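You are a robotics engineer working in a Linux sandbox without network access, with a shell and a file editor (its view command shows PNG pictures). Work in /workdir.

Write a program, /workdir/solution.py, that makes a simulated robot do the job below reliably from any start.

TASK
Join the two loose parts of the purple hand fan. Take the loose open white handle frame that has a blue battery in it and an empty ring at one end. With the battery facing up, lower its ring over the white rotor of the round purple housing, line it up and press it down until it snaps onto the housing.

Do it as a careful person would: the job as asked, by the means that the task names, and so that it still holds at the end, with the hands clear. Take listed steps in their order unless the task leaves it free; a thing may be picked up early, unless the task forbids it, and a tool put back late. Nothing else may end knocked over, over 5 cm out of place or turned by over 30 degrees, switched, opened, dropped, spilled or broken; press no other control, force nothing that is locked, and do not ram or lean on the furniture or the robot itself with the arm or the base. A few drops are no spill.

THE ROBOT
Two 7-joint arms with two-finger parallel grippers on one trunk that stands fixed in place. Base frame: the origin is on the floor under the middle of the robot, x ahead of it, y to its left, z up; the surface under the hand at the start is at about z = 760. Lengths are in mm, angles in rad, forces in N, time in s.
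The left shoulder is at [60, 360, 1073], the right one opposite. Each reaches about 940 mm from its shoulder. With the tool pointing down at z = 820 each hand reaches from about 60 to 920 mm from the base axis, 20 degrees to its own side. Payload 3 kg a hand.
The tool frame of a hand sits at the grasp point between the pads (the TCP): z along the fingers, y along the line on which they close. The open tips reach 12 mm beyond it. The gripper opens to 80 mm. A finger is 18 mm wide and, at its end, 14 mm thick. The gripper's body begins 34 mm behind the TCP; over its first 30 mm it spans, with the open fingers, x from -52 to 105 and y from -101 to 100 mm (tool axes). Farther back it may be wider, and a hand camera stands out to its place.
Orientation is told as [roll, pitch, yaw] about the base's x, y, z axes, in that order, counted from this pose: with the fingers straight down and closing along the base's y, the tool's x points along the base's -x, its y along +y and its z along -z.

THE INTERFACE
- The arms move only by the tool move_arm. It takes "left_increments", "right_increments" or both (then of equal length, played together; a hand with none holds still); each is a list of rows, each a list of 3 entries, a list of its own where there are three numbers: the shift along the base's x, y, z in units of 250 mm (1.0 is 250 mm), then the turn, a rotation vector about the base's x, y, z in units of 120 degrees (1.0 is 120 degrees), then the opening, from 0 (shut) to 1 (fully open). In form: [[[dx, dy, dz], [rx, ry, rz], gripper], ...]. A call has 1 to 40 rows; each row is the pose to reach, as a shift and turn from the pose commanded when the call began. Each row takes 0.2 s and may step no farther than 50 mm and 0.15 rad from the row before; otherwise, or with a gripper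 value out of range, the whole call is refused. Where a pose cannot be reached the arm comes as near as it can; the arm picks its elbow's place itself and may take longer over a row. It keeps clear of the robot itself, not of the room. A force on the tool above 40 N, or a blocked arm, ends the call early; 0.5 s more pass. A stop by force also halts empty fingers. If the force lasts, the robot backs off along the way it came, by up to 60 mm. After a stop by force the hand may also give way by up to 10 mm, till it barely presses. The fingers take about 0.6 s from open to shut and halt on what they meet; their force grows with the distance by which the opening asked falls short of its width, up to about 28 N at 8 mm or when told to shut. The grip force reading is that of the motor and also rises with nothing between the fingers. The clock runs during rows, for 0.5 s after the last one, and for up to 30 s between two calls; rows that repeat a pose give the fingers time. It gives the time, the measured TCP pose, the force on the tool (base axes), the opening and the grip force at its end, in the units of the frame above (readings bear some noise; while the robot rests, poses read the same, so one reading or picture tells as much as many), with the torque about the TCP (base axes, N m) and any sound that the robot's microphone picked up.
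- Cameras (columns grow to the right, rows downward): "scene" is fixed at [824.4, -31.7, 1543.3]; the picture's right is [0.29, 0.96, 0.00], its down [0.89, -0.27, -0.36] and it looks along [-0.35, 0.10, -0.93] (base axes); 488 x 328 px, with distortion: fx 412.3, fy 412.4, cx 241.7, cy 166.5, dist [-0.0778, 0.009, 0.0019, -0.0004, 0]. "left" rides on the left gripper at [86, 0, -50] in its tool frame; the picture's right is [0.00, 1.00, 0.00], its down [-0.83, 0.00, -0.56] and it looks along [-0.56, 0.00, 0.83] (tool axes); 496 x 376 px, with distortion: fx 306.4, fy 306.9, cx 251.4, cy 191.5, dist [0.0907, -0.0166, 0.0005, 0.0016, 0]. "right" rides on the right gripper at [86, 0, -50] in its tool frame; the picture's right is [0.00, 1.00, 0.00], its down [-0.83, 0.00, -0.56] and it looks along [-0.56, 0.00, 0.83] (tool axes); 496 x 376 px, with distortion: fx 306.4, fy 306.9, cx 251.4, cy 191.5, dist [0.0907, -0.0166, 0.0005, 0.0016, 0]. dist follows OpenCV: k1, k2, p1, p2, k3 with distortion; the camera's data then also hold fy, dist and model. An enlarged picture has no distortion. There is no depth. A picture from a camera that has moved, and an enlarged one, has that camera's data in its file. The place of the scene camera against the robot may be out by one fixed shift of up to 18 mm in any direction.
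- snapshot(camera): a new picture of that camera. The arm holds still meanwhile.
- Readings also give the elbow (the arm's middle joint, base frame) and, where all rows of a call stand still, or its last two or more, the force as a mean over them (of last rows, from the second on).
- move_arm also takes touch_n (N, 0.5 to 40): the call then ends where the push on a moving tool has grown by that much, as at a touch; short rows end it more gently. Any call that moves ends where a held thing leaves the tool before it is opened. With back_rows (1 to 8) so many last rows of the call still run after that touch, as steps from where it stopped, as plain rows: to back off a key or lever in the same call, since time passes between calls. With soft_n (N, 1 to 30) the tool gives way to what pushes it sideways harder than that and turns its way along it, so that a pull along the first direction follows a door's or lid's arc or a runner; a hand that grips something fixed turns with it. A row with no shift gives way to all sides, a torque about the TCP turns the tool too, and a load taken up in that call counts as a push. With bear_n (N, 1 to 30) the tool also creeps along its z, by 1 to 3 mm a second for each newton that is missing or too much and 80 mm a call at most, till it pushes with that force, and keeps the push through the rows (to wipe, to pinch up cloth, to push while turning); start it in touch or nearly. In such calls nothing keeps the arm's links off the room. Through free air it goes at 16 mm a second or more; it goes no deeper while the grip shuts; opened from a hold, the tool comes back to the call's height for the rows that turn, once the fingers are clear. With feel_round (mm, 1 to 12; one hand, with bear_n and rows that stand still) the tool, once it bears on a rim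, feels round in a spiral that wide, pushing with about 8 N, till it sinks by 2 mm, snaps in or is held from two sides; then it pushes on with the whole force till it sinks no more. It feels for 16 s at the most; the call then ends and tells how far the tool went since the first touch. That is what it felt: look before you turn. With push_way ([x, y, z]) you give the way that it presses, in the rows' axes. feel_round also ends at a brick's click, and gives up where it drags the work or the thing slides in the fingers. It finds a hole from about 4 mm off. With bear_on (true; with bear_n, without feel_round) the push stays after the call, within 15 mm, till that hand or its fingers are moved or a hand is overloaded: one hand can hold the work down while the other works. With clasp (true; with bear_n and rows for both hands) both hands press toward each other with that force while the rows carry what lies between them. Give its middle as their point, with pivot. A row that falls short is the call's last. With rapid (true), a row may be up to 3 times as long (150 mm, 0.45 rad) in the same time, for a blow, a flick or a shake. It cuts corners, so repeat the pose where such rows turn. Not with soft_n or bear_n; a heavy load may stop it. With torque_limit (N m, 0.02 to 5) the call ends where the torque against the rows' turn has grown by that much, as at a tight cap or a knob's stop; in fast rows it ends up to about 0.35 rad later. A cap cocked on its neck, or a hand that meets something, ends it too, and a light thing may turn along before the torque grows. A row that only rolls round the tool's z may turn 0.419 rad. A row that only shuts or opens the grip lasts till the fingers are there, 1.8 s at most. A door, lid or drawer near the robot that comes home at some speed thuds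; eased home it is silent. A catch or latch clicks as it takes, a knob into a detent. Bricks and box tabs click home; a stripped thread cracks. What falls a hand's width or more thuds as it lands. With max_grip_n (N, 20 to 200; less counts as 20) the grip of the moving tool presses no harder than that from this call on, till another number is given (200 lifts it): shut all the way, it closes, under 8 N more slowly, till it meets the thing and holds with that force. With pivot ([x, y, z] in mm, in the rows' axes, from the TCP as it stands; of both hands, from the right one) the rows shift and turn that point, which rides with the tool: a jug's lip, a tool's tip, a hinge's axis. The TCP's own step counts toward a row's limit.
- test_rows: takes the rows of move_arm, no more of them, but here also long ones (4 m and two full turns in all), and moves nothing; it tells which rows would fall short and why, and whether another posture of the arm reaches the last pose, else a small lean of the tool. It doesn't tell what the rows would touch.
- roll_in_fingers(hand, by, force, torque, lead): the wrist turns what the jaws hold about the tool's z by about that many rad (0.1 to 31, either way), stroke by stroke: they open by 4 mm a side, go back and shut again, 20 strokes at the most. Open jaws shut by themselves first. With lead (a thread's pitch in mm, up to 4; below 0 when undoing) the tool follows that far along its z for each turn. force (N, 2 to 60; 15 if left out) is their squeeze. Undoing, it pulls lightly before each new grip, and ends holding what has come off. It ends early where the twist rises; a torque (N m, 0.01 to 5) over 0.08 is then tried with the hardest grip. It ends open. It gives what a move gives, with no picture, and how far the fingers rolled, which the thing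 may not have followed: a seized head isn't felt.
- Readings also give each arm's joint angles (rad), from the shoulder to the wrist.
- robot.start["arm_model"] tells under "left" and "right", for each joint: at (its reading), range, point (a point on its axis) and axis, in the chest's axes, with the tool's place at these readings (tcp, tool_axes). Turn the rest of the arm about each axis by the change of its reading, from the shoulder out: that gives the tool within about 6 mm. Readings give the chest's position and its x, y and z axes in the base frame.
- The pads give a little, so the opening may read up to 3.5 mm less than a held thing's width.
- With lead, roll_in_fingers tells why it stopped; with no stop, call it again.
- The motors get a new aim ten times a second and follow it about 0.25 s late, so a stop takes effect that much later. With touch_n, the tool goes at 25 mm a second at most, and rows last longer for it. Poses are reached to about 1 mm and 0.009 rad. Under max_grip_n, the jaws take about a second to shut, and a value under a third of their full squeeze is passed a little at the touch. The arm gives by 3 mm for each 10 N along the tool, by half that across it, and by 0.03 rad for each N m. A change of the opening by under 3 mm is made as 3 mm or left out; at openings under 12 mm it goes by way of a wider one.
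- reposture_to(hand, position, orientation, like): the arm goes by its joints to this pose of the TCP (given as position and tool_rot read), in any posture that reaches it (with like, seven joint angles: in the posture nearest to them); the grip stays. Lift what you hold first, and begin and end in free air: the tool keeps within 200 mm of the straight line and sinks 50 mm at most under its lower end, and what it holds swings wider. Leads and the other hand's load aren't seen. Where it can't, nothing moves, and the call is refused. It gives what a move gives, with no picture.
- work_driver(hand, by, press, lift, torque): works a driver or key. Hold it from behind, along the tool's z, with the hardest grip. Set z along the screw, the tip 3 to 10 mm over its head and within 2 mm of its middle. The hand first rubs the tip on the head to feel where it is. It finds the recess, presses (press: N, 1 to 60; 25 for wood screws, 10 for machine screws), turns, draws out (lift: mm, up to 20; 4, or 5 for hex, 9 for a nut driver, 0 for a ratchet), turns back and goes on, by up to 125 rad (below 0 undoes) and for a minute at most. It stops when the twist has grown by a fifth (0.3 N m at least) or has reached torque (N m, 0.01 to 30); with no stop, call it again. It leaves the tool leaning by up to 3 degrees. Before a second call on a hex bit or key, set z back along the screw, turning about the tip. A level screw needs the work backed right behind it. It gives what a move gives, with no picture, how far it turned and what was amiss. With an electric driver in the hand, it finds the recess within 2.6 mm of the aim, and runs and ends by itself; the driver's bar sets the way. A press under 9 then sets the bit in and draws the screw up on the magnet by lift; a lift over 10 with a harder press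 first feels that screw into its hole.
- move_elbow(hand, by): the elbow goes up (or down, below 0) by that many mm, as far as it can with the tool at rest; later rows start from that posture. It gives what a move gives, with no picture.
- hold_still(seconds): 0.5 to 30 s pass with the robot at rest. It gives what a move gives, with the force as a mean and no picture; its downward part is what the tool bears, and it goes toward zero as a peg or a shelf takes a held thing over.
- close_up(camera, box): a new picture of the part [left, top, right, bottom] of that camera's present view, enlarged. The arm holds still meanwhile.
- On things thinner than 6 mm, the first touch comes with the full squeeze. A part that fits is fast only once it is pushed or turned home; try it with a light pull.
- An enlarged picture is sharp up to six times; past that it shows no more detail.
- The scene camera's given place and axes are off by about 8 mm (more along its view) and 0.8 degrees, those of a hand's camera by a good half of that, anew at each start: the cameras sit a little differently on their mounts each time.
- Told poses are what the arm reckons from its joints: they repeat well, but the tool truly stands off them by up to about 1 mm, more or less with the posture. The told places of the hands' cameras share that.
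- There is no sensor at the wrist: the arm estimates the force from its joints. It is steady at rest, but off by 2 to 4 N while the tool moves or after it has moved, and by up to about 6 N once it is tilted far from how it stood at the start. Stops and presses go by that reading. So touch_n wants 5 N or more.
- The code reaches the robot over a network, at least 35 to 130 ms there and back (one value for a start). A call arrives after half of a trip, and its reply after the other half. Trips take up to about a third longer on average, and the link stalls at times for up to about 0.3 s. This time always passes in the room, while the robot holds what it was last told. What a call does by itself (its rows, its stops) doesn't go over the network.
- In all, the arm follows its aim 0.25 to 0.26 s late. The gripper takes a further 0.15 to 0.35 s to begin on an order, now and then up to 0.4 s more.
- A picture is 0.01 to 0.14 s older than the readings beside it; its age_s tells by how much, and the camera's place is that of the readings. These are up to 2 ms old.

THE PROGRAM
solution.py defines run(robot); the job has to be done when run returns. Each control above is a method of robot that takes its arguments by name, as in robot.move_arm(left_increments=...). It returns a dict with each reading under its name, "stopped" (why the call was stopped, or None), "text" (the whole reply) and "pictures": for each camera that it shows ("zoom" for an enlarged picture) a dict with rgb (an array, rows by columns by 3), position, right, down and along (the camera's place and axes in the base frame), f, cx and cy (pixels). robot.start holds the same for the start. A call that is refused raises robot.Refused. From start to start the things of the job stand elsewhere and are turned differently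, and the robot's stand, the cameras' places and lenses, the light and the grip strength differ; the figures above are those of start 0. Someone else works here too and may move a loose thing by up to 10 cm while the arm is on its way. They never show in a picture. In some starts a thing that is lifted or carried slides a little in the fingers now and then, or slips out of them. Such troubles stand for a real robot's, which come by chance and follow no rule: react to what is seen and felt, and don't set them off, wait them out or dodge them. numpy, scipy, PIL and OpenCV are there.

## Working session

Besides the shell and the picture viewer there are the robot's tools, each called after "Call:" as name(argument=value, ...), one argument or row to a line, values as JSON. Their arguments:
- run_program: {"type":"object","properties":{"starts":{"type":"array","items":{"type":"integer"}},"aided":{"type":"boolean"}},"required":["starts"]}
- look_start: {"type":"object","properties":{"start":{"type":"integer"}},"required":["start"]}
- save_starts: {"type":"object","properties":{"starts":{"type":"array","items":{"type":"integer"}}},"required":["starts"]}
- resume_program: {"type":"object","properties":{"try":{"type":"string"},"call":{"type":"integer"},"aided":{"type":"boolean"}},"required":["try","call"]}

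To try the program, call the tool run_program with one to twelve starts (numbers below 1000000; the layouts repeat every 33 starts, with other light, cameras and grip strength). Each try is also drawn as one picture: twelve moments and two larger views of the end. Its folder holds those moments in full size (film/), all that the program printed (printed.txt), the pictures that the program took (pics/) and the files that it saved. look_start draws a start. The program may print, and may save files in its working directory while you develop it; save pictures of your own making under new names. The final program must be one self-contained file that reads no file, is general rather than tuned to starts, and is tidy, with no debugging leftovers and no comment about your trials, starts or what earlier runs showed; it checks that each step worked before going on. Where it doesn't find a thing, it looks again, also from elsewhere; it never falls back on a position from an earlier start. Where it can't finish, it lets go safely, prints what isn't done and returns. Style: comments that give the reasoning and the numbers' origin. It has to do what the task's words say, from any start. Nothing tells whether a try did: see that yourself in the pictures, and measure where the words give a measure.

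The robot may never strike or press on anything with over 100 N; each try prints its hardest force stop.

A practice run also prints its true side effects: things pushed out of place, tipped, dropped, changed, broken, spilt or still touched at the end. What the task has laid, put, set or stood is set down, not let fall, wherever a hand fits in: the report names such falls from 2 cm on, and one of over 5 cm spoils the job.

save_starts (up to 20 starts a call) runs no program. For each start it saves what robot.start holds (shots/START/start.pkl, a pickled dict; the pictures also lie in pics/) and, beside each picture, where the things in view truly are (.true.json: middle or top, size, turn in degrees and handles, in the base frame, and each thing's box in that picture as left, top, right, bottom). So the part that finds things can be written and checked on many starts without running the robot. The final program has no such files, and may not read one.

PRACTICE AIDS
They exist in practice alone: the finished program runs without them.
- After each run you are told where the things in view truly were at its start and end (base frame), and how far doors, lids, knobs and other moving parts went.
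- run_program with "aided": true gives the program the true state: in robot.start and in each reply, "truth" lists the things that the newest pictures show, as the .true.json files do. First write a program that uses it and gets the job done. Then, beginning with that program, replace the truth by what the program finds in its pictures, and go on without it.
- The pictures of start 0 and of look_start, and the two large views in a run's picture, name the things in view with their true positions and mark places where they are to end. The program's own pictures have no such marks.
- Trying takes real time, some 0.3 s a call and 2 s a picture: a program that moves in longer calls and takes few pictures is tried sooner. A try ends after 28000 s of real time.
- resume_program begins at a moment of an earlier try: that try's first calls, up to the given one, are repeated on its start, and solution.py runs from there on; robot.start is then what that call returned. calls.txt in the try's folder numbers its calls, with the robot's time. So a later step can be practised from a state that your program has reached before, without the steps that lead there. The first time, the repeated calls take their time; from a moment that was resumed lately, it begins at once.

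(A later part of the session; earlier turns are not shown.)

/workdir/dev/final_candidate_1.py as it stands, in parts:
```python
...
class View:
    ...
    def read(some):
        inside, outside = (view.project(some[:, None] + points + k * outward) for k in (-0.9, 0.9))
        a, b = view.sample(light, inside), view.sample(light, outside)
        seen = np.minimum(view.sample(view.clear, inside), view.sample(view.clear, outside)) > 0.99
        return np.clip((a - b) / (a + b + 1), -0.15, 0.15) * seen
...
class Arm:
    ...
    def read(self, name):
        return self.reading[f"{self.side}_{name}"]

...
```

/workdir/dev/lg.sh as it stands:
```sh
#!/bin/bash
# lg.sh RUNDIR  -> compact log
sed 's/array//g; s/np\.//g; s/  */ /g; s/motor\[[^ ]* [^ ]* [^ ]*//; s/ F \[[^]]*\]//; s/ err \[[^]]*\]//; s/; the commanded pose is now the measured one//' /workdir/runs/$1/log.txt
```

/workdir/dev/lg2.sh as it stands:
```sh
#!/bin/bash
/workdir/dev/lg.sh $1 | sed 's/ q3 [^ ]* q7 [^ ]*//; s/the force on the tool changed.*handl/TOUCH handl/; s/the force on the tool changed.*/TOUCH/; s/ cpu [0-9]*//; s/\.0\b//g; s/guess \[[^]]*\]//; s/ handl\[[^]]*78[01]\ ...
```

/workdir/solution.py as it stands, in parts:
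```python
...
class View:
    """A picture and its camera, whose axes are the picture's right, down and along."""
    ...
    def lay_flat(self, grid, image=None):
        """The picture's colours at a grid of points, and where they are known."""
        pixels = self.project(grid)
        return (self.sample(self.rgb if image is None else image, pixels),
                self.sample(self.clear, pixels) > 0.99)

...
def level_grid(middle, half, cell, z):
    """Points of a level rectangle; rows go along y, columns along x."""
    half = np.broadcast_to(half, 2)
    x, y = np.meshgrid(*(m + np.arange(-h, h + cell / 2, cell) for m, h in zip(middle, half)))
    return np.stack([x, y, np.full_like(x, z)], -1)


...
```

View /workdir/runs/040_start145/film.png

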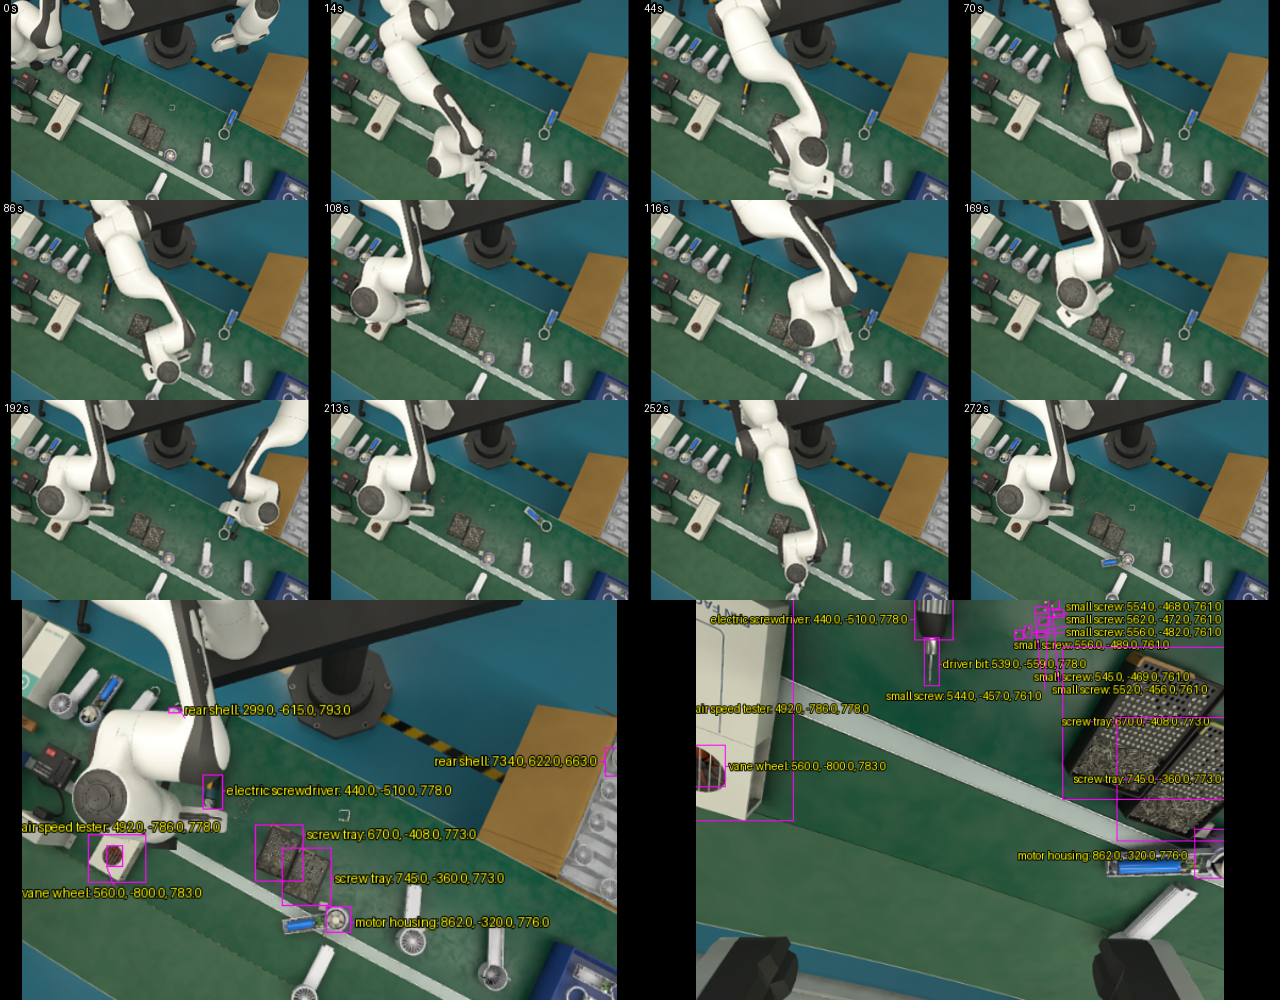

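```bash
cd /workdir && ls runs/040_start145/pics | grep png | tr '\n' ' '; echo; awk '{printf "%s:%s:%s ", $1,$2,substr($4,1,5)}' runs/040_start145/calls.txt; echo; ls runs | tr '\n' ' ' | fold -w 200 | head -30; ls dev | tr '\n' ' '; cat dev/x_debug.py
```

```text
000_left.png 000_right.png 000_scene.png 004_right.png 006_right.png 008_right.png 011_zoom.png 015_zoom.png 019_right.png 021_right.png 023_right.png 026_right.png 028_right.png 030_right.png 034_right.png 044_zoom.png 048_zoom.png 051_right.png 053_right.png 055_right.png 058_right.png 060_right.png 062_right.png 066_scene.png 068_right.png 070_right.png 073_right.png 075_zoom.png 079_zoom.png 082_right.png 084_right.png 086_right.png 092_left.png 095_left.png 111_right.png 121_right.png 127_right.png 132_right.png 139_right.png 
1:4.8:move_ 2:9.2:move_ 3:9.3:snaps 4:10.6:move_ 5:10.7:snaps 6:11.9:move_ 7:12.0:snaps 8:14.3:move_ 9:14.4:close 10:22.0:move_ 11:25.3:move_ 12:25.4:close 13:29.8:move_ 14:31.1:move_ 15:31.2:snaps 16:32.4:move_ 17:32.5:snaps 18:33.7:move_ 19:33.8:snaps 20:43.9:move_ 21:43.9:snaps 22:45.3:move_ 23:45.4:snaps 24:46.7:move_ 25:46.8:snaps 26:63.1:move_ 27:66.9:move_ 28:67.0:snaps 29:68.0:move_ 30:70.3:move_ 31:72.2:move_ 32:74.6:move_ 33:76.6:move_ 34:78.2:move_ 35:80.2:move_ 36:80.3:close 37:85.6:move_ 38:89.7:move_ 39:89.8:close 40:93.2:move_ 41:93.3:snaps 42:94.5:move_ 43:94.5:snaps 44:95.9:move_ 45:96.0:snaps 46:100.4:move_ 47:100.5:snaps 48:101.7:move_ 49:101.8:snaps 50:103.1:move_ 51:103.2:snaps 52:108.0:move_ 53:109.2:move_ 54:109.3:snaps 55:113.6:move_ 56:113.7:snaps 57:114.9:move_ 58:114.9:snaps 59:116.1:move_ 60:116.2:snaps 61:118.9:move_ 62:119.0:close 63:124.0:move_ 64:127.5:move_ 65:127.6:close 66:131.3:move_ 67:131.4:snaps 68:132.6:move_ 69:132.7:snaps 70:134.0:move_ 71:134.1:snaps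 72:168.7:move_ 73:170.6:move_ 74:175.3:move_ 75:177.4:move_ 76:177.5:snaps 77:181.3:move_ 78:181.3:snaps 79:191.9:move_ 80:192.8:move_ 81:194.6:move_ 82:196.4:move_ 83:200.3:move_ 84:202.1:move_ 85:204.1:move_ 86:205.8:move_ 87:210.8:move_ 88:213.2:move_ 89:217.8:move_ 90:221.2:move_ 91:221.3:snaps 92:223.3:move_ 93:224.3:move_ 94:226.1:move_ 95:228.0:move_ 96:233.9:move_ 97:238.4:move_ 98:242.8:move_ 99:242.9:snaps 100:244.2:move_ 101:246.0:move_ 102:247.0:move_ 103:248.0:move_ 104:249.8:move_ 105:249.8:snaps 106:251.9:move_ 107:253.7:move_ 108:255.4:move_ 109:255.5:snaps 110:257.9:move_ 111:259.3:move_ 112:263.7:move_ 113:265.2:move_ 114:267.0:move_ 115:267.1:snaps 116:271.5:move_ 
002_start1 004_start0 005_start0 006_start0 007_start9 008_start9 009_start9 010_start9 011_start9 012_start9 013_start9 016_start9 017_start9 018_start9 019_start9 020_start9 021_start0 021_start1 02
1_start2 021_start3 021_start4 021_start5 021_start6 021_start7 022_start0 022_start1 022_start3 022_start4 022_start5 022_start6 023_start10 023_start11 023_start2 023_start3 023_start4 023_start5 02
3_start7 023_start8 024_start12 024_start13 024_start14 024_start15 024_start16 024_start17 024_start18 024_start4 025_start10 025_start17 026_start10 026_start13 026_start14 026_start19 026_start20 0
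26_start21 027_start19 027_start22 027_start23 027_start24 027_start25 027_start26 027_start27 027_start28 027_start29 027_start30 027_start31 027_start32 028_start24 028_start25 028_start26 028_start
27 028_start29 028_start32 029_start66 029_start67 029_start68 029_start69 029_start70 029_start71 029_start72 029_start73 029_start74 029_start75 029_start76 029_start77 030_start10 030_start11 030_s
tart12 030_start20 030_start23 030_start27 030_start29 030_start32 030_start5 030_start7 030_start8 030_start9 031_start11 031_start20 031_start23 031_start27 031_start32 031_start42 031_start43 031_s
tart53 031_start56 031_start60 031_start7 031_start9 032_start78 032_start79 032_start80 032_start81 032_start82 032_start83 032_start84 032_start85 032_start86 032_start87 032_start88 032_start89 033
_start100 033_start101 033_start90 033_start91 033_start92 033_start93 033_start94 033_start95 033_start96 033_start97 033_start98 033_start99 034_start26 034_start92 035_start102 035_start103 035_sta
rt104 035_start105 035_start106 035_start107 035_start108 035_start112 035_start113 035_start124 035_start125 035_start130 036_start17 036_start22 036_start23 036_start9 037_start17 037_start22 037_st
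art23 037_start56 038_start17 038_start23 038_start50 038_start56 039_start109 039_start110 039_start111 039_start114 039_start115 039_start116 039_start117 039_start118 039_start119 039_start120 039_
start121 039_start122 040_start123 040_start126 040_start127 040_start128 040_start129 040_start131 040_start145 040_start146 040_start157 040_start158 040_start163 NOTES.md base.py build.sh crops.py ed.py end_039.png exp.json final_candidate_1.py lg.sh lg2.sh lib.py m.png m2.png maps.py maps_p.py mont.py montage_end.py off005.npy ov.py scene0.png scene1.png scene2.png scene3.png src src_ctx10a src_ctx4 src_ctx6 src_ctx7a src_ctx8a src_ctx9a summ.py t1.py t_bar.py t_bat.py t_coarse.py t_crash.py t_crop.py t_dbg.py t_dbg2.py t_feat.py t_fits.py t_guess.py t_held.py t_held2.py t_held3.py t_hfit.py t_map.py t_mapdiff.py t_maps3.py t_moved.py t_plans.py t_plans_all.py t_rail.py t_refit.py t_rest.py t_ring.py t_rot.py t_routes.py t_sc.py t_side.py t_slips.py t_slips2.py t_why.py t_why2.py t_yaw.py tri.py x_debug.py x_exp.py x_grip.py x_kin.py x_seat.py x_side.py # ---- DEBUG wrappers (dev only)
import pickle as _pk, time as _time
np.set_printoptions(precision=2,suppress=True,linewidth=200)
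_LOG=[]; _T0=_time.process_time()
def _show(P): return np.r_[P.p,np.degrees(Rotation.from_matrix(P.R).as_euler('xyz'))]
_f=open('log.txt','w')
def _log(*a):
    print(*a,file=_f); _f.flush()
def _pv(v):
    d=dict(v.__dict__); d['rgb']=d['rgb'].astype('u1'); d['clear']=d['clear']>0; d['told']=tuple(d['told']); d['camera']=tuple(d['camera']); return d
def _wrapfit(name):
    g=globals()[name]
    def w(view,guess,*a,**k):
        r=g(view,guess,*a,**k)
        _log('  ',name,'guess',_show(guess),'->',r and (_show(r.pose),round(float(r.share),2),r.count))
        _LOG.append((name,_pv(view),tuple(guess),a,r and (tuple(r.pose),r.share,r.count)))
        return r
    globals()[name]=w
for _n in ('fit_housing','fit_frame','fit_held_frame'): _wrapfit(_n)
_LAST={}
_fb=frame_by_battery
def frame_by_battery(view,last,half,table):
    r=_fb(view,last,half,table); _log('   battery',r and (_show(r[0]),r[1])); _LOG.append(('battery',_pv(view),tuple(last),(half,table),r and (tuple(r[0]),r[1],0))); return r
def _wrapm(cls,name,post=None):
    g=getattr(cls,name)
    def w(self,*a,**k):
        if not post: _log(name,'t',_LAST.get('t'),'cpu',round(_time.process_time()-_T0))
        r=g(self,*a,**k)
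        if post: post(self,r,*a,**k)
        return r
    setattr(cls,name,w)
for _n in ('look_round','survey','inspect_housing','shift_housing','pick_frame','put_frame_down','seat_ring','line_up','let_go','press_ring','clear_hands','carry','pass_frame_on','recover_frame','lay_frame_flat','lower_ring','see_frame_on_housing'): _wrapm(Job,_n)
def _truth(rep):
    return ' '.join(f"{t['name'][:5]}{t['centre']}/{t['yaw']}/{t['tilt']}" for t in rep.get('truth') or [] if t['name'] in ('motor housing',) or (t['name']=='handle frame' and t['centre'][0]<870 and abs(t['centre'][0]-879)>2))
def _cool(rep):
    j=_LAST.get('job')
    if j and j.housing:
        for t in rep.get('truth') or []:
            if t['name'] in ('cooling plate','motor plug') and np.linalg.norm((np.array(t['centre'])-j.housing.p)[:2])<85:
                v=(t['name'],tuple(t['centre']),t['yaw'],t['tilt'])
                if v!=_LAST.get(t['name']): _LAST[t['name']]=v; _log('   COOLER',v)
def _pplay(self,r,stances,opening,**k):
    _cool(self.reading)
    _LAST['t']=self.reading['time']; j=_LAST.get('job')
    _log('     move',self.side[0],len(stances),stances[-1].p,np.degrees(stances[-1][1:]),'err',self.tool.p-stances[-1].p,'F',self.read('ft_force'),'gap',self.read('finger_gap'),'q3',self.read('joint angles')[2],'q7',self.read('joint angles')[6],r or '',self.reading.get('heard') or '',
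         ('ring-h',_show(chain(inverse(j.housing),j.carried()))) if j and j.in_hand and np.linalg.norm((j.carried().p-j.housing.p)[:2])<10 else '',_truth(self.reading))
    if 'feel_round' in k: _log('  FEEL',self.reading['text'][:400])
    if r=='out of reach': _log([l for l in self.reading['text'].split('\n') if 'out of reach' in l])
_wrapm(Arm,'play',_pplay)
_wrapm(Mounts,'learn',lambda s,r,*a:_log('   learn',_show(r),'L',s.offsets['left']*[1,1,1,57,57,57],'R',s.offsets['right']*[1,1,1,57,57,57],'table',round(s.table,2)))
def _pplan(s,r,home):
    _log('  PLAN',r and (round(float(r.cost),1),r.hold.arm.side,round(np.degrees(r.hold.lean)),r.direct,r.shift and (r.shift.arm.side,r.shift.path[-1].p-r.shift.path[0].p,round(np.degrees(r.shift.path[-1].yaw-r.shift.path[0].yaw)),round(np.degrees(r.shift.grip.pitch)))),'room',s.room_cost(s.housing))
    j=_LAST['job']; _LOG.append(('plan',[[_pv(x) for x in v.views] for v in j.surveys],j.table,tuple(s.housing),s.frame and tuple(s.frame),tuple(home)))
_wrapm(Planner,'plan',_pplan)
_wrapm(Planner,'resting_place',lambda s,r,*a:_log('  REST',r[0] and (_show(r[0]),r[1].arm.side,round(np.degrees(r[1].lean)),r[1].at)))
_wrapm(Job,'housing_comes_along',lambda s,r:_log('  ALONG',r))
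_wrapm(Job,'__init__',lambda s,r,*a:_LAST.update(job=s))
_run=run
def run(robot):
    try: _run(robot)
    finally:
        _log('end t',_LAST.get('t'),'cpu',round(_time.process_time()-_T0)); _pk.dump(_LOG,open('log.pkl','wb'))
```

```bash
cd /workdir && cat > dev/flat145.py <<'E'
import sys,json,cv2,numpy as np
sys.path.insert(0,'.')
import solution as S
def load(r,n):
    d=json.load(open(f'runs/{r}/pics/{n}.json')); d['rgb']=cv2.imread(f'runs/{r}/pics/{n}.png')[...,::-1]
    return S.View(d)
r=sys.argv[1]; mid=[float(x) for x in sys.argv[2].split(',')]
t=[]
for n in sys.argv[3:]:
    v=load(r,n); g=S.level_grid(mid,85,0.4,762)
    im=v.lay_flat(g)[0].astype('u1')[::-1,:,::-1].copy()
    for k in range(-80,81,20):
        c=int((k+85)/0.4); cv2.line(im,(c,0),(c,8),(0,255,255)); cv2.line(im,(0,c),(8,c),(0,255,255))
    cv2.putText(im,n,(12,28),0,0.7,(0,255,255),2); t.append(im)
while len(t)%3: t.append(np.zeros_like(t[0]))
cv2.imwrite('dev/m.png',np.vstack([np.hstack(t[i:i+3]) for i in range(0,len(t),3)]))
E
python dev/flat145.py 040_start145 855,-315 004_right 011_zoom 044_zoom 051_right 132_right 139_right; grep -h -i "out of place" runs/*/printed.txt | head; ls runs/040_start145/film; grep -l -i "side effect" -r runs --include=*.txt | head -3
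```

```text
00_0s.png
01_14s.png
02_44s.png
03_70s.png
04_86s.png
05_108s.png
06_116s.png
07_169s.png
08_192s.png
09_213s.png
10_252s.png
11_272s.png
```

View /workdir/dev/m.png

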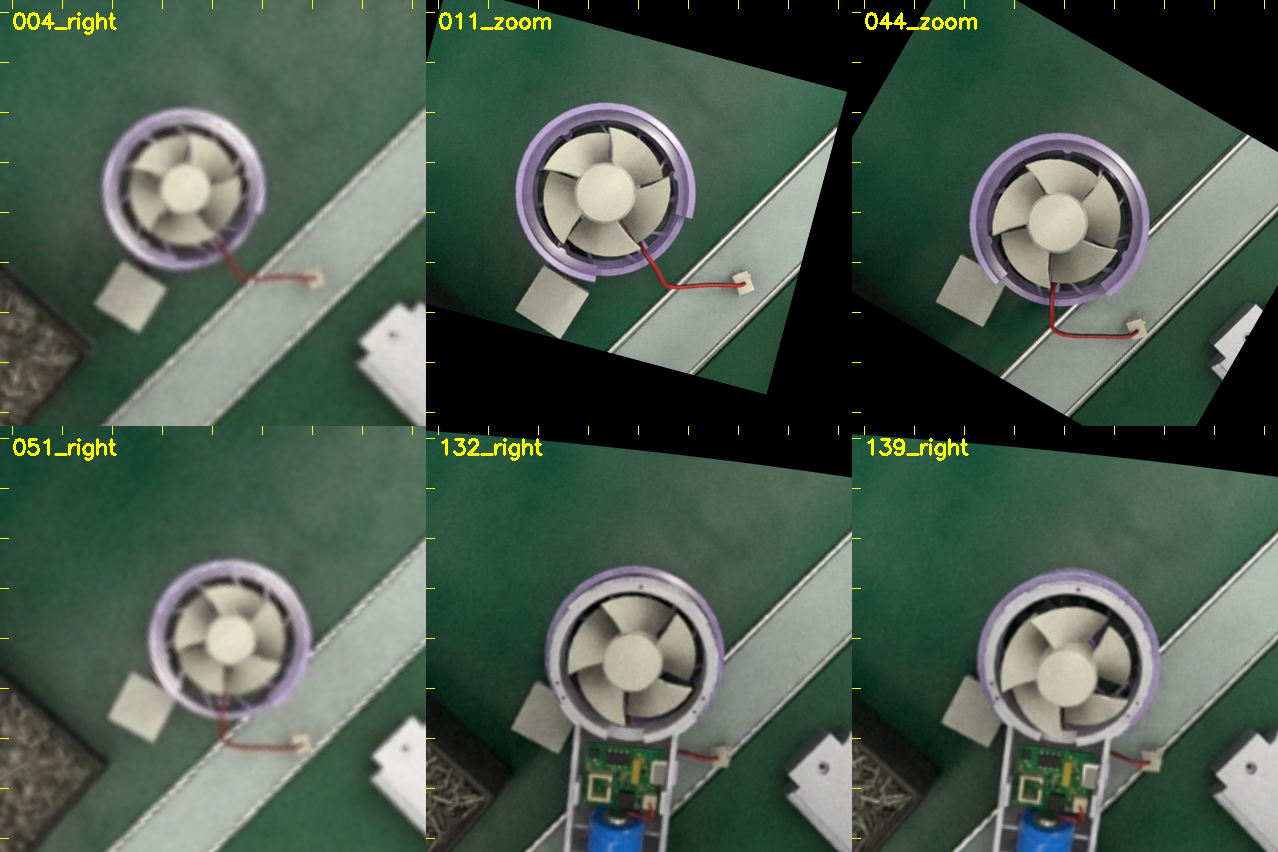

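```bash
cd /workdir; for f in runs/0[23]*/log.txt; do grep -h "PLAN" $f | grep array | sed "s|^|$(basename $(dirname $f)) |" ; done | sed -E 's/np.float64//g; s/ +/ /g' | awk '{print}' | grep -E "\]\), -?(3[1-9]|4[0-9]|5[0-9])," | cut -c1-170
```

```text
021_start2 PLAN (22.4, 'right', 0, np.False_, ('right', array([-19.54, -13.35, 0. ]), 50, 0)) room 72
023_start11 PLAN (12.1, 'right', 0, np.True_, ('right', array([-23.9 , -10.44, -0.71]), 40, 0)) room 72
023_start2 PLAN (23.7, 'right', 0, np.False_, ('right', array([-21.65, -0.52, 0. ]), 50, 0)) room 72
024_start14 PLAN (41.4, 'right', 0, np.False_, ('right', array([-21.97, 19.42, 0. ]), 50, 10)) room 72
026_start14 PLAN (41.7, 'right', 0, np.False_, ('right', array([-22.06, 19.33, 0. ]), 50, -10)) room 72
029_start68 PLAN (23.7, 'right', 0, False, ('right', array([-21.65, -0.71, 0. ]), 50, 0)) room 72
032_start79 PLAN (33.9, 'right', -13, False, ('right', array([-12.6, 23.6, 0. ]), 50, 10)) room 72
032_start80 PLAN (27.8, 'right', 0, False, ('right', array([-18.74, 16.29, -0.04]), 40, -10)) room 72
033_start101 PLAN (40.1, 'right', 0, False, ('right', array([-18.78, 3.6 , 0. ]), 40, 0)) room inf
033_start91 PLAN (11.8, 'right', 0, True, ('right', array([-14.23, 19.9 , -0.08]), 40, 0)) room inf
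035_start112 PLAN (52.5, 'right', -13, True, ('right', array([-19.48, 9.33, 0.21]), 50, 0)) room 52
035_start113 PLAN (41.7, 'right', -7, False, ('right', array([-22.3 , 19.05, 0. ]), 50, -10)) room inf
```

```bash
cd /workdir && cat > solution.py <<'E'
def run(robot):
    r = robot.snapshot(camera="right")
    for t in r.get("truth") or []:
        if t["name"] in ("motor housing", "cooling plate", "motor plug"):
            print(t["name"], t["centre"], t.get("yaw"), t.get("tilt"))
E
dev/lg2.sh 035_start113 170 | head -50; awk '{printf "%s:%s:%s ", $1,$2,substr($4,1,5)}' runs/035_start113/calls.txt
```

```text
look_round t None
inspect_housing t 10.5
 move r 8 [ 840.84 -297.64 861.36] [-105. 34.14] gap 79.9 
 fit_housing  -> (([ 853.16, -258.74, 762.5 , -0. , 0. , -114.5 ]), 0.97, 196)
 move r 20 [ 844.72 -270.07 871.35] [21.56 0. ] gap 79.9 
 move r 15 [ 847.74 -248.62 872.4 ] [120. 10.] gap 79.9 
 fit_housing  -> (([ 858. , -269.97, 759.53, 0.03, -0.02, -114.5 ]), 0.96, 184)
 learn [ 853.24 -265.14 759.97 0. 0. -114.49] L [0. 0. 0. 0. 0. 0.] R [ 1.61 5.82 2.36 -0.11 0.03 0. ] table 759.97
 PLAN (41.7, 'right', -7, False, ('right', ([-22.3 , 19.05, 0. ]), 50, -10)) room inf
shift_housing t 42.6
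 move r 20 [ 868.45 -252.15 860.97] [ 40.51 -10. ] gap 74 
 fit_housing  -> (([ 853.12, -265.48, 760.35, 0.04, -0.07, -114.5 ]), 0.98, 139)
 move r 2 [ 853.12 -265.48 821.97] [ 40.51 -10. ] gap 74 
 move r 7 [ 853.12 -265.48 785.97] [ 40.51 -10. ] gap 74 
 move r 5 [ 853.12 -265.48 785.97] [ 40.51 -10. ] gap 58 
 move r 15 [ 830.82 -246.44 785.97] [ 90.51 -10. ] gap 58 
 move r 5 [ 830.82 -246.44 785.97] [ 90.51 -10. ] gap 74 
 move r 5 [ 830.82 -246.44 825.97] [ 90.51 -10. ] gap 74 
inspect_housing t 69.8
 move r 10 [ 819.34 -204.16 861.33] [105. 34.14] gap 79.9 
 fit_housing  -> (([ 830.55, -246.07, 759.84, 0. , 0. , -64.72]), 0.96, 196)
 move r 17 [ 821.98 -245.8 872.37] [180. 10.] gap 79.9 
 fit_housing  -> (([ 830.93, -245.56, 759.55, 0.03, -0.02, -64.72]), 0.92, 184)
 learn [ 830.68 -245.72 759.9 0. 0. -64.72] L [0. 0. 0. 0. 0. 0.] R [ 1.6 5.97 2.33 -0.11 0.03 0. ] table 759.9
 PLAN (27.2, 'right', -7, False, None) room 12
pass_frame_on t 77.3
 REST (([ 776.27, -154.03, 759.97, 0. , 0. , 134. ]), 'left', 7, 84)
pick_frame t 77.3
 move r 20 [ 664.43 -440.2 1004.9 ] [51.43 0. ] gap 79.9 
 move r 11 [ 576.9 -548.2 1029.9] [-20. 0.] gap 79.9 
 move l 20 [730.63 89.09 913.76] [-118.12 8.54] gap 79.9 
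 move l 7 [766.14 -16.82 886.93] [-150. 34.14] gap 79.9 
 move l 18 [792.37 16.25 852.74] [-226. 19.] gap 79.9 
 fit_frame  -> (([827.57, -22.08, 767.39, 0. , -0.07, 135.15]), 0.92, 266)
 fit_frame  -> (([832.28, -22.96, 767.51, 0.01, -0.05, 135.02]), 0.84, 266)
 learn [829.63 -23.95 760.05 0. 0. 135.09] L [ 2.46 -0.81 7.33 0.01 0.05 -0. ] R [ 1.6 6. 2.18 -0.11 0.03 -0. ] table 760.05
 move l 3 [770.14 35.36 846.56] [-224.91 7. ] gap 46.1 
 move l 2 [770.14 35.36 801.56] [-224.91 7. ] gap 46.1 
 move l 6 [770.14 35.36 776.56] [-224.91 7. ] gap 46.1 
 move l 5 [770.14 35.36 776.56] [-224.91 7. ] gap 33.1 
put_frame_down t 112.9
carry t 112.9
 move l 12 [717.92 -93.61 790.9 ] [-226. 7.] gap 33.1 
 move l 7 [717.92 -93.61 775.47] [-226. 7.] gap 33.1 
let_go t 118.6
 move l 5 [717.92 -93.61 775.47] [-226. 7.] gap 46.1 
 move l 6 [717.92 -93.61 810.47] [-226. 7.] gap 46.1 
 PLAN (15.2, 'right', -7, True, None) room 12
pick_frame t 122.5
 move l 20 [653.56 198.9 991.96] [-113.85 0. ] gap 79.9 
1:3.4:move_ 2:7.8:move_ 3:7.9:snaps 4:9.2:move_ 5:9.3:snaps 6:10.5:move_ 7:10.6:snaps 8:13.1:move_ 9:13.2:close 10:20.3:move_ 11:23.9:move_ 12:24.0:close 13:27.8:move_ 14:27.9:snaps 15:29.3:move_ 16:29.4:snaps 17:30.6:move_ 18:30.7:snaps 19:39.8:move_ 20:39.9:snaps 21:41.1:move_ 22:41.2:snaps 23:42.6:move_ 24:42.7:snaps 25:56.9:move_ 26:57.0:snaps 27:58.2:move_ 28:60.5:move_ 29:62.5:move_ 30:66.2:move_ 31:68.2:move_ 32:69.8:move_ 33:72.5:move_ 34:72.6:close 35:77.3:move_ 36:77.4:close 37:85.3:move_ 38:88.1:move_ 39:92.8:move_ 40:94.8:move_ 41:94.9:snaps 42:99.1:move_ 43:99.2:snaps 44:108.0:move_ 45:109.0:move_ 46:110.9:move_ 47:112.9:move_ 48:116.6:move_ 49:118.6:move_ 50:120.7:move_ 51:122.5:move_ 52:127.3:move_ 53:131.9:move_ 54:136.5:move_ 55:138.2:move_ 56:138.3:snaps 57:140.2:move_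 58:141.2:move_ 59:143.0:move_ 60:145.2:move_ 61:150.6:move_ 62:155.2:move_ 63:156.6:move_ 64:156.7:snaps 65:158.1:move_ 66:159.9:move_ 67:160.9:move_ 68:161.9:move_ 69:163.7:move_ 70:163.8:snaps 71:166.3:move_ 72:168.1:move_ 73:171.0:move_ 74:171.1:snaps 75:174.3:move_ 76:175.8:move_ 77:180.0:move_ 78:181.6:move_ 79:184.3:move_ 80:184.4:snaps 81:189.2:move_ 
```

Call:
resume_program(
  try="040_start145",
  call=35,
  aided=true,
)

```text
start 145: the program ran to its end; ended at 80 s after 1 calls; force stops 0; side effects: none; picture: runs/041_start145/film.png
truly, at the start (base frame, mm): motor housing middle [846.0, -306.0, 773.0], turned 34.0 degrees; rear shell middle [299.0, -615.0, 793.0], turned -131.0 degrees; rear shell middle [226.0, -674.0, 793.0], turned -138.0 degrees; fan rotor middle [336.0, -648.0, 796.0], turned to -0.0 degrees (shut 0.0, open 360.0); fan rotor middle [259.0, -711.0, 796.0], turned to -0.0 degrees (shut 0.0, open 360.0); fan button middle [298.0, -637.0, 780.0], slid to -0.0 (shut 0.0, open 1.0); hand fan middle [338.0, -649.0, 776.0], turned -131.0 degrees; hand fan middle [261.0, -713.0, 776.0], turned -138.0 degrees; handle frame middle [299.0, -615.0, 781.0], turned -131.0 degrees; handle frame middle [226.0, -674.0, 781.0], turned -138.0 degrees; open hand fan middle [190.0, -784.0, 776.0], turned -133.0 degrees; air speed tester middle [492.0, -786.0, 778.0], turned -135.0 degrees; handle frame middle [152.0, -748.0, 781.0], turned -133.0 degrees; direction slide middle [393.0, -487.0, 799.0], slid to 0.0 (shut 0.0, open 6.0); driver lever middle [448.0, -514.0, 802.0], turned to -0.0 degrees (shut 0.0, open 7.0); charger switch middle [253.0, -906.0, 787.0], turned to -0.0 degrees (shut 0.0, open 20.0)
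truly, at the end (base frame, mm): motor housing middle [859.0, -320.0, 773.0], turned -6.0 degrees; fan rotor middle [859.0, -320.0, 793.0], turned to 0.2 degrees (shut 0.0, open 360.0); motor lead middle [866.0, -355.0, 775.0]; cooling plate middle [826.0, -345.0, 762.0], turned -28.0 degrees; small screw middle [772.0, -342.0, 780.0], turned -92.0 degrees; small screw middle [769.0, -346.0, 780.0], turned -66.0 degrees; small screw middle [769.0, -339.0, 780.0], turned -121.0 degrees; small screw middle [765.0, -350.0, 780.0], turned -111.0 degrees; small screw middle [765.0, -343.0, 780.0], turned -113.0 degrees; motor plug middle [888.0, -358.0, 764.0], turned 20.0 degrees; small screw middle [765.0, -335.0, 780.0], turned -48.0 degrees; small screw middle [762.0, -354.0, 780.0], turned -86.0 degrees; small screw middle [762.0, -347.0, 780.0], turned -134.0 degrees; small screw middle [761.0, -339.0, 780.0], turned -76.0 degrees; small screw middle [758.0, -358.0, 780.0], turned -75.0 degrees; small screw middle [758.0, -351.0, 780.0], turned -104.0 degrees
truly, parts that move: fan rotor turns from 0 (shut) to 360 (open) degrees: -0 at the start, -0 to -0 on the way, -0 at the end; fan rotor turns from 0 (shut) to 360 (open) degrees: -0 at the start, -0 to -0 on the way, -0 at the end; fan button slides from 0 (shut) to 1 (open) mm: -0 at the start, -0 to -0 on the way, -0 at the end; direction slide slides from 0 (shut) to 6 (open) mm: 0 at the start, 0 to 0 on the way, 0 at the end; driver lever turns from 0 (shut) to 7 (open) degrees: -0 at the start, -0 to -0 on the way, -0 at the end; charger switch turns from 0 (shut) to 20 (open) degrees: -0 at the start, -0 to -0 on the way, -0 at the end; fan rotor turns from 0 (shut) to 360 (open) degrees: 0 at the start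, 0 to 0 on the way, 0 at the end; fan rotor turns from 0 (shut) to 360 (open) degrees: -0 at the start, -0 to -0 on the way, -0 at the end
motor housing [859.0, -320.0, 773.0] -6.0 0
cooling plate [826.0, -345.0, 762.0] -28.0 0
motor plug [888.0, -358.0, 764.0] 20.0 18
```

Call:
resume_program(
  try="040_start145",
  call=108,
  aided=true,
)

```text
start 145: the program ran to its end; ended at 256 s after 1 calls; force stops 0; side effects: none; picture: runs/042_start145/film.png
truly, at the start (base frame, mm): motor housing middle [846.0, -306.0, 773.0], turned 34.0 degrees; rear shell middle [299.0, -615.0, 793.0], turned -131.0 degrees; rear shell middle [226.0, -674.0, 793.0], turned -138.0 degrees; fan rotor middle [336.0, -648.0, 796.0], turned to -0.0 degrees (shut 0.0, open 360.0); fan rotor middle [259.0, -711.0, 796.0], turned to -0.0 degrees (shut 0.0, open 360.0); fan button middle [298.0, -637.0, 780.0], slid to -0.0 (shut 0.0, open 1.0); hand fan middle [338.0, -649.0, 776.0], turned -131.0 degrees; hand fan middle [261.0, -713.0, 776.0], turned -138.0 degrees; handle frame middle [299.0, -615.0, 781.0], turned -131.0 degrees; handle frame middle [226.0, -674.0, 781.0], turned -138.0 degrees; open hand fan middle [190.0, -784.0, 776.0], turned -133.0 degrees; air speed tester middle [492.0, -786.0, 778.0], turned -135.0 degrees; handle frame middle [152.0, -748.0, 781.0], turned -133.0 degrees; direction slide middle [393.0, -487.0, 799.0], slid to 0.0 (shut 0.0, open 6.0); driver lever middle [448.0, -514.0, 802.0], turned to -0.0 degrees (shut 0.0, open 7.0); charger switch middle [253.0, -906.0, 787.0], turned to -0.0 degrees (shut 0.0, open 20.0)
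truly, at the end (base frame, mm): motor housing middle [859.0, -319.0, 773.0], turned -6.0 degrees; fan rotor middle [859.0, -319.0, 793.0], turned to 0.4 degrees (shut 0.0, open 360.0); fan button middle [873.0, -359.0, 780.0], slid to -0.0 (shut 0.0, open 1.0); handle frame middle [854.0, -371.0, 780.0], turned -6.0 degrees; battery cell middle [851.0, -406.0, 777.0], turned -6.0 degrees; motor lead middle [868.0, -352.0, 770.0]; motor plug middle [891.0, -358.0, 764.0], turned 12.0 degrees; cooling plate middle [826.0, -345.0, 762.0], turned -28.0 degrees; small screw middle [772.0, -342.0, 780.0], turned -92.0 degrees; small screw middle [769.0, -346.0, 780.0], turned -66.0 degrees; small screw middle [769.0, -339.0, 780.0], turned -121.0 degrees; small screw middle [765.0, -350.0, 780.0], turned -111.0 degrees; small screw middle [765.0, -343.0, 780.0], turned -113.0 degrees; small screw middle [762.0, -354.0, 780.0], turned -86.0 degrees; small screw middle [765.0, -335.0, 780.0], turned -48.0 degrees; small screw middle [762.0, -347.0, 780.0], turned -134.0 degrees
truly, parts that move: fan rotor turns from 0 (shut) to 360 (open) degrees: -0 at the start, -0 to -0 on the way, -0 at the end; fan rotor turns from 0 (shut) to 360 (open) degrees: -0 at the start, -0 to -0 on the way, -0 at the end; fan button slides from 0 (shut) to 1 (open) mm: -0 at the start, -0 to -0 on the way, -0 at the end; direction slide slides from 0 (shut) to 6 (open) mm: 0 at the start, 0 to 0 on the way, 0 at the end; driver lever turns from 0 (shut) to 7 (open) degrees: -0 at the start, -0 to -0 on the way, -0 at the end; charger switch turns from 0 (shut) to 20 (open) degrees: -0 at the start, -0 to -0 on the way, -0 at the end; fan rotor turns from 0 (shut) to 360 (open) degrees: 0.2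 at the start, 0.2 to 0.2 on the way, 0.2 at the end; fan rotor turns from 0 (shut) to 360 (open) degrees: -0 at the start, -0 to -0 on the way, -0 at the end
motor housing [859.0, -319.0, 773.0] -6.0 0
motor plug [891.0, -358.0, 764.0] 12.0 24
cooling plate [826.0, -345.0, 762.0] -28.0 0
```

```bash
cd /workdir && cat > solution.py <<'E'
def run(robot):
    r = robot.snapshot(camera="right")
    for t in r.get("truth") or []:
        if t["name"] in ("motor housing", "cooling plate", "motor plug", "motor lead"):
            print({k: v for k, v in t.items() if k not in ("box", "boxes")})
E
python - <<'E'
import json,glob
for s in (13,46):
  for f in sorted(glob.glob(f'/workdir/shots/{s}/pics/*.true.json')):
    d=json.load(open(f)); d=d if isinstance(d,list) else d.get('things',d)
    for t in d:
        if t['name'] in ("motor housing", "cooling plate", "motor plug", "motor lead"): print(s,f[-20:],t)
E
```

```text
13 s/000_left.true.json {'name': 'motor housing', 'centre': [846.0, -306.0, 773.0], 'size': [59.0, 59.0, 26.0], 'yaw': 34.0, 'tilt': 0, 'foot_top_z': [760.0, 786.0]}
13 /000_right.true.json {'name': 'motor housing', 'centre': [846.0, -306.0, 773.0], 'size': [59.0, 59.0, 26.0], 'yaw': 34.0, 'tilt': 0, 'foot_top_z': [760.0, 786.0]}
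13 /000_scene.true.json {'name': 'motor housing', 'centre': [846.0, -306.0, 773.0], 'size': [59.0, 59.0, 26.0], 'yaw': 34.0, 'tilt': 0, 'foot_top_z': [760.0, 786.0], 'box': [252, 268, 273, 289]}
46 s/000_left.true.json {'name': 'motor housing', 'centre': [846.0, -306.0, 773.0], 'size': [59.0, 59.0, 26.0], 'yaw': 34.0, 'tilt': 0, 'foot_top_z': [760.0, 786.0]}
46 /000_right.true.json {'name': 'motor housing', 'centre': [846.0, -306.0, 773.0], 'size': [59.0, 59.0, 26.0], 'yaw': 34.0, 'tilt': 0, 'foot_top_z': [760.0, 786.0], 'box': [247, 293, 294, 336]}
46 /000_scene.true.json {'name': 'motor housing', 'centre': [846.0, -306.0, 773.0], 'size': [59.0, 59.0, 26.0], 'yaw': 34.0, 'tilt': 0, 'foot_top_z': [760.0, 786.0], 'box': [328, 136, 355, 164]}
```

Call:
resume_program(
  try="040_start145",
  call=114,
  aided=true,
)

```text
start 145: the program ran to its end; ended at 267 s after 1 calls; force stops 0; side effects: housing was pushed out of place; picture: runs/043_start145/film.png
truly, at the start (base frame, mm): motor housing middle [846.0, -306.0, 773.0], turned 34.0 degrees; rear shell middle [299.0, -615.0, 793.0], turned -131.0 degrees; rear shell middle [226.0, -674.0, 793.0], turned -138.0 degrees; fan rotor middle [336.0, -648.0, 796.0], turned to -0.0 degrees (shut 0.0, open 360.0); fan rotor middle [259.0, -711.0, 796.0], turned to -0.0 degrees (shut 0.0, open 360.0); fan button middle [298.0, -637.0, 780.0], slid to -0.0 (shut 0.0, open 1.0); hand fan middle [338.0, -649.0, 776.0], turned -131.0 degrees; hand fan middle [261.0, -713.0, 776.0], turned -138.0 degrees; handle frame middle [299.0, -615.0, 781.0], turned -131.0 degrees; handle frame middle [226.0, -674.0, 781.0], turned -138.0 degrees; open hand fan middle [190.0, -784.0, 776.0], turned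 -133.0 degrees; air speed tester middle [492.0, -786.0, 778.0], turned -135.0 degrees; handle frame middle [152.0, -748.0, 781.0], turned -133.0 degrees; direction slide middle [393.0, -487.0, 799.0], slid to 0.0 (shut 0.0, open 6.0); driver lever middle [448.0, -514.0, 802.0], turned to -0.0 degrees (shut 0.0, open 7.0); charger switch middle [253.0, -906.0, 787.0], turned to -0.0 degrees (shut 0.0, open 20.0)
truly, at the end (base frame, mm): motor housing middle [862.0, -320.0, 776.0], turned -6.0 degrees; fan rotor middle [861.0, -322.0, 796.0], turned to 3.7 degrees (shut 0.0, open 360.0); fan button middle [874.0, -360.0, 780.0], slid to -0.0 (shut 0.0, open 1.0); handle frame middle [855.0, -372.0, 781.0], turned -7.0 degrees; battery cell middle [851.0, -406.0, 777.0], turned -7.0 degrees; motor lead middle [870.0, -352.0, 770.0]; motor plug middle [893.0, -360.0, 764.0], turned 6.0 degrees; cooling plate middle [827.0, -343.0, 762.0], turned -28.0 degrees; small screw middle [772.0, -342.0, 780.0], turned -92.0 degrees; small screw middle [769.0, -346.0, 780.0], turned -66.0 degrees; small screw middle [769.0, -339.0, 780.0], turned -121.0 degrees; small screw middle [765.0, -350.0, 780.0], turned -111.0 degrees; small screw middle [765.0, -343.0, 780.0], turned -113.0 degrees; small screw middle [762.0, -354.0, 780.0], turned -86.0 degrees; small screw middle [765.0, -335.0, 780.0], turned -48.0 degrees; small screw middle [762.0, -347.0, 780.0], turned -134.0 degrees
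truly, parts that move: fan rotor turns from 0 (shut) to 360 (open) degrees: -0 at the start, -0 to -0 on the way, -0 at the end; fan rotor turns from 0 (shut) to 360 (open) degrees: -0 at the start, -0 to -0 on the way, -0 at the end; fan button slides from 0 (shut) to 1 (open) mm: -0 at the start, -0 to -0 on the way, -0 at the end; direction slide slides from 0 (shut) to 6 (open) mm: 0 at the start, 0 to 0 on the way, 0 at the end; driver lever turns from 0 (shut) to 7 (open) degrees: -0 at the start, -0 to -0 on the way, -0 at the end; charger switch turns from 0 (shut) to 20 (open) degrees: -0 at the start, -0 to -0 on the way, -0 at the end; fan rotor turns from 0 (shut) to 360 (open) degrees: 0.4 at the start, 0.4 to 0.4 on the way, 0.4 at the end; fan rotor turns from 0 (shut) to 360 (open) degrees: -0 at the start, -0 to -0 on the way, -0 at the end
{'name': 'motor housing', 'centre': [862.0, -320.0, 776.0], 'size': [59.0, 59.0, 26.0], 'yaw': -6.0, 'tilt': 7, 'foot_top_z': [760.0, 793.0]}
{'name': 'motor lead', 'centre': [870.0, -352.0, 770.0], 'corners': [[891.0, -360.0, 767.0], [891.0, -360.0, 767.0], [859.0, -342.0, 777.0], [860.0, -349.0, 768.0]], 'top_z': 780.0}
{'name': 'motor plug', 'centre': [893.0, -360.0, 764.0], 'size': [6.0, 8.0, 6.0], 'yaw': 6.0, 'tilt': 27, 'foot_top_z': [760.0, 768.0]}
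{'name': 'cooling plate', 'centre': [827.0, -343.0, 762.0], 'size': [20.0, 20.0, 4.0], 'yaw': -28.0, 'tilt': 1, 'foot_top_z': [760.0, 764.0]}
```

```bash
cd /workdir && cp dev/final_candidate_1.py solution.py && python - <<'E'
import glob,re,ast,numpy as np
for f in sorted(glob.glob('runs/0[23]*/log.txt')):
    L=open(f).read().split('\n')
    pl=[ast.literal_eval(l.split('COOLER',1)[1].strip()) for l in L if 'COOLER' in l and 'plug' in l]
    sh=[re.search(r"array\(\[(.*?)\]\), (-?\d+), ",l) for l in L if 'PLAN' in l and 'array' in l]
    if len(pl)<2: continue
    a,b=pl[0],pl[-1]
    d=np.linalg.norm(np.subtract(a[1],b[1])); dy=(b[2]-a[2]+90)%180-90
    if sh or abs(dy)>10 or b[3]>10:
        print(f.split('/')[1],'shift',[(round(float(np.linalg.norm([float(x) for x in m.group(1).split(',')]))),int(m.group(2))) for m in sh],'plug d %.0f dyaw %.0f tilt %s->%s z %s->%s'%(d,dy,a[3],b[3],a[1][2],b[1][2]))
E
```

```text
032_start78 shift [] plug d 1 dyaw -13 tilt 0->21 z 763.0->764.0
032_start79 shift [(27, 50)] plug d 44 dyaw 4 tilt 0->67 z 763.0->764.0
032_start80 shift [(25, 40)] plug d 20 dyaw 1 tilt 0->22 z 763.0->764.0
032_start81 shift [(5, -10)] plug d 7 dyaw -6 tilt 29->4 z 749.0->752.0
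032_start82 shift [(12, -10)] plug d 7 dyaw 2 tilt 0->26 z 763.0->764.0
032_start83 shift [] plug d 2 dyaw -12 tilt 0->23 z 763.0->764.0
032_start84 shift [(14, 30)] plug d 14 dyaw -7 tilt 0->19 z 763.0->764.0
032_start85 shift [(11, -10)] plug d 6 dyaw 1 tilt 0->24 z 763.0->764.0
032_start86 shift [] plug d 1 dyaw -13 tilt 0->21 z 763.0->764.0
032_start87 shift [] plug d 1 dyaw -13 tilt 0->22 z 763.0->764.0
032_start88 shift [(14, 30)] plug d 16 dyaw -1 tilt 0->19 z 763.0->764.0
032_start89 shift [] plug d 2 dyaw -13 tilt 0->22 z 763.0->764.0
036_start17 shift [] plug d 2 dyaw -14 tilt 0->29 z 763.0->764.0
036_start22 shift [(14, 30)] plug d 15 dyaw 1 tilt 0->5 z 763.0->763.0
036_start23 shift [] plug d 1 dyaw -10 tilt 0->23 z 763.0->764.0
036_start9 shift [] plug d 3 dyaw -11 tilt 0->22 z 763.0->764.0
037_start17 shift [] plug d 2 dyaw -13 tilt 0->22 z 763.0->764.0
037_start22 shift [] plug d 3 dyaw -10 tilt 0->23 z 763.0->764.0
037_start23 shift [] plug d 55 dyaw -40 tilt 0->25 z 763.0->764.0
037_start56 shift [] plug d 1 dyaw -10 tilt 0->24 z 763.0->764.0
038_start17 shift [] plug d 2 dyaw -12 tilt 0->25 z 763.0->764.0
038_start23 shift [] plug d 3 dyaw -8 tilt 0->22 z 763.0->764.0
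038_start50 shift [] plug d 2 dyaw -12 tilt 0->24 z 763.0->764.0
038_start56 shift [] plug d 2 dyaw -12 tilt 0->21 z 763.0->764.0
```

```bash
cd /workdir && cat > dev/x_nothing.py <<'E'
def run(robot):
    r = robot.snapshot(camera="right")
    for t in r.get("truth") or []:
        if t["name"] in ("motor housing", "cooling plate", "motor plug"):
            print(t["name"], t["centre"], t.get("yaw"), t.get("tilt"))
E
cp dev/x_nothing.py solution.py
```

```text
(no output)
```

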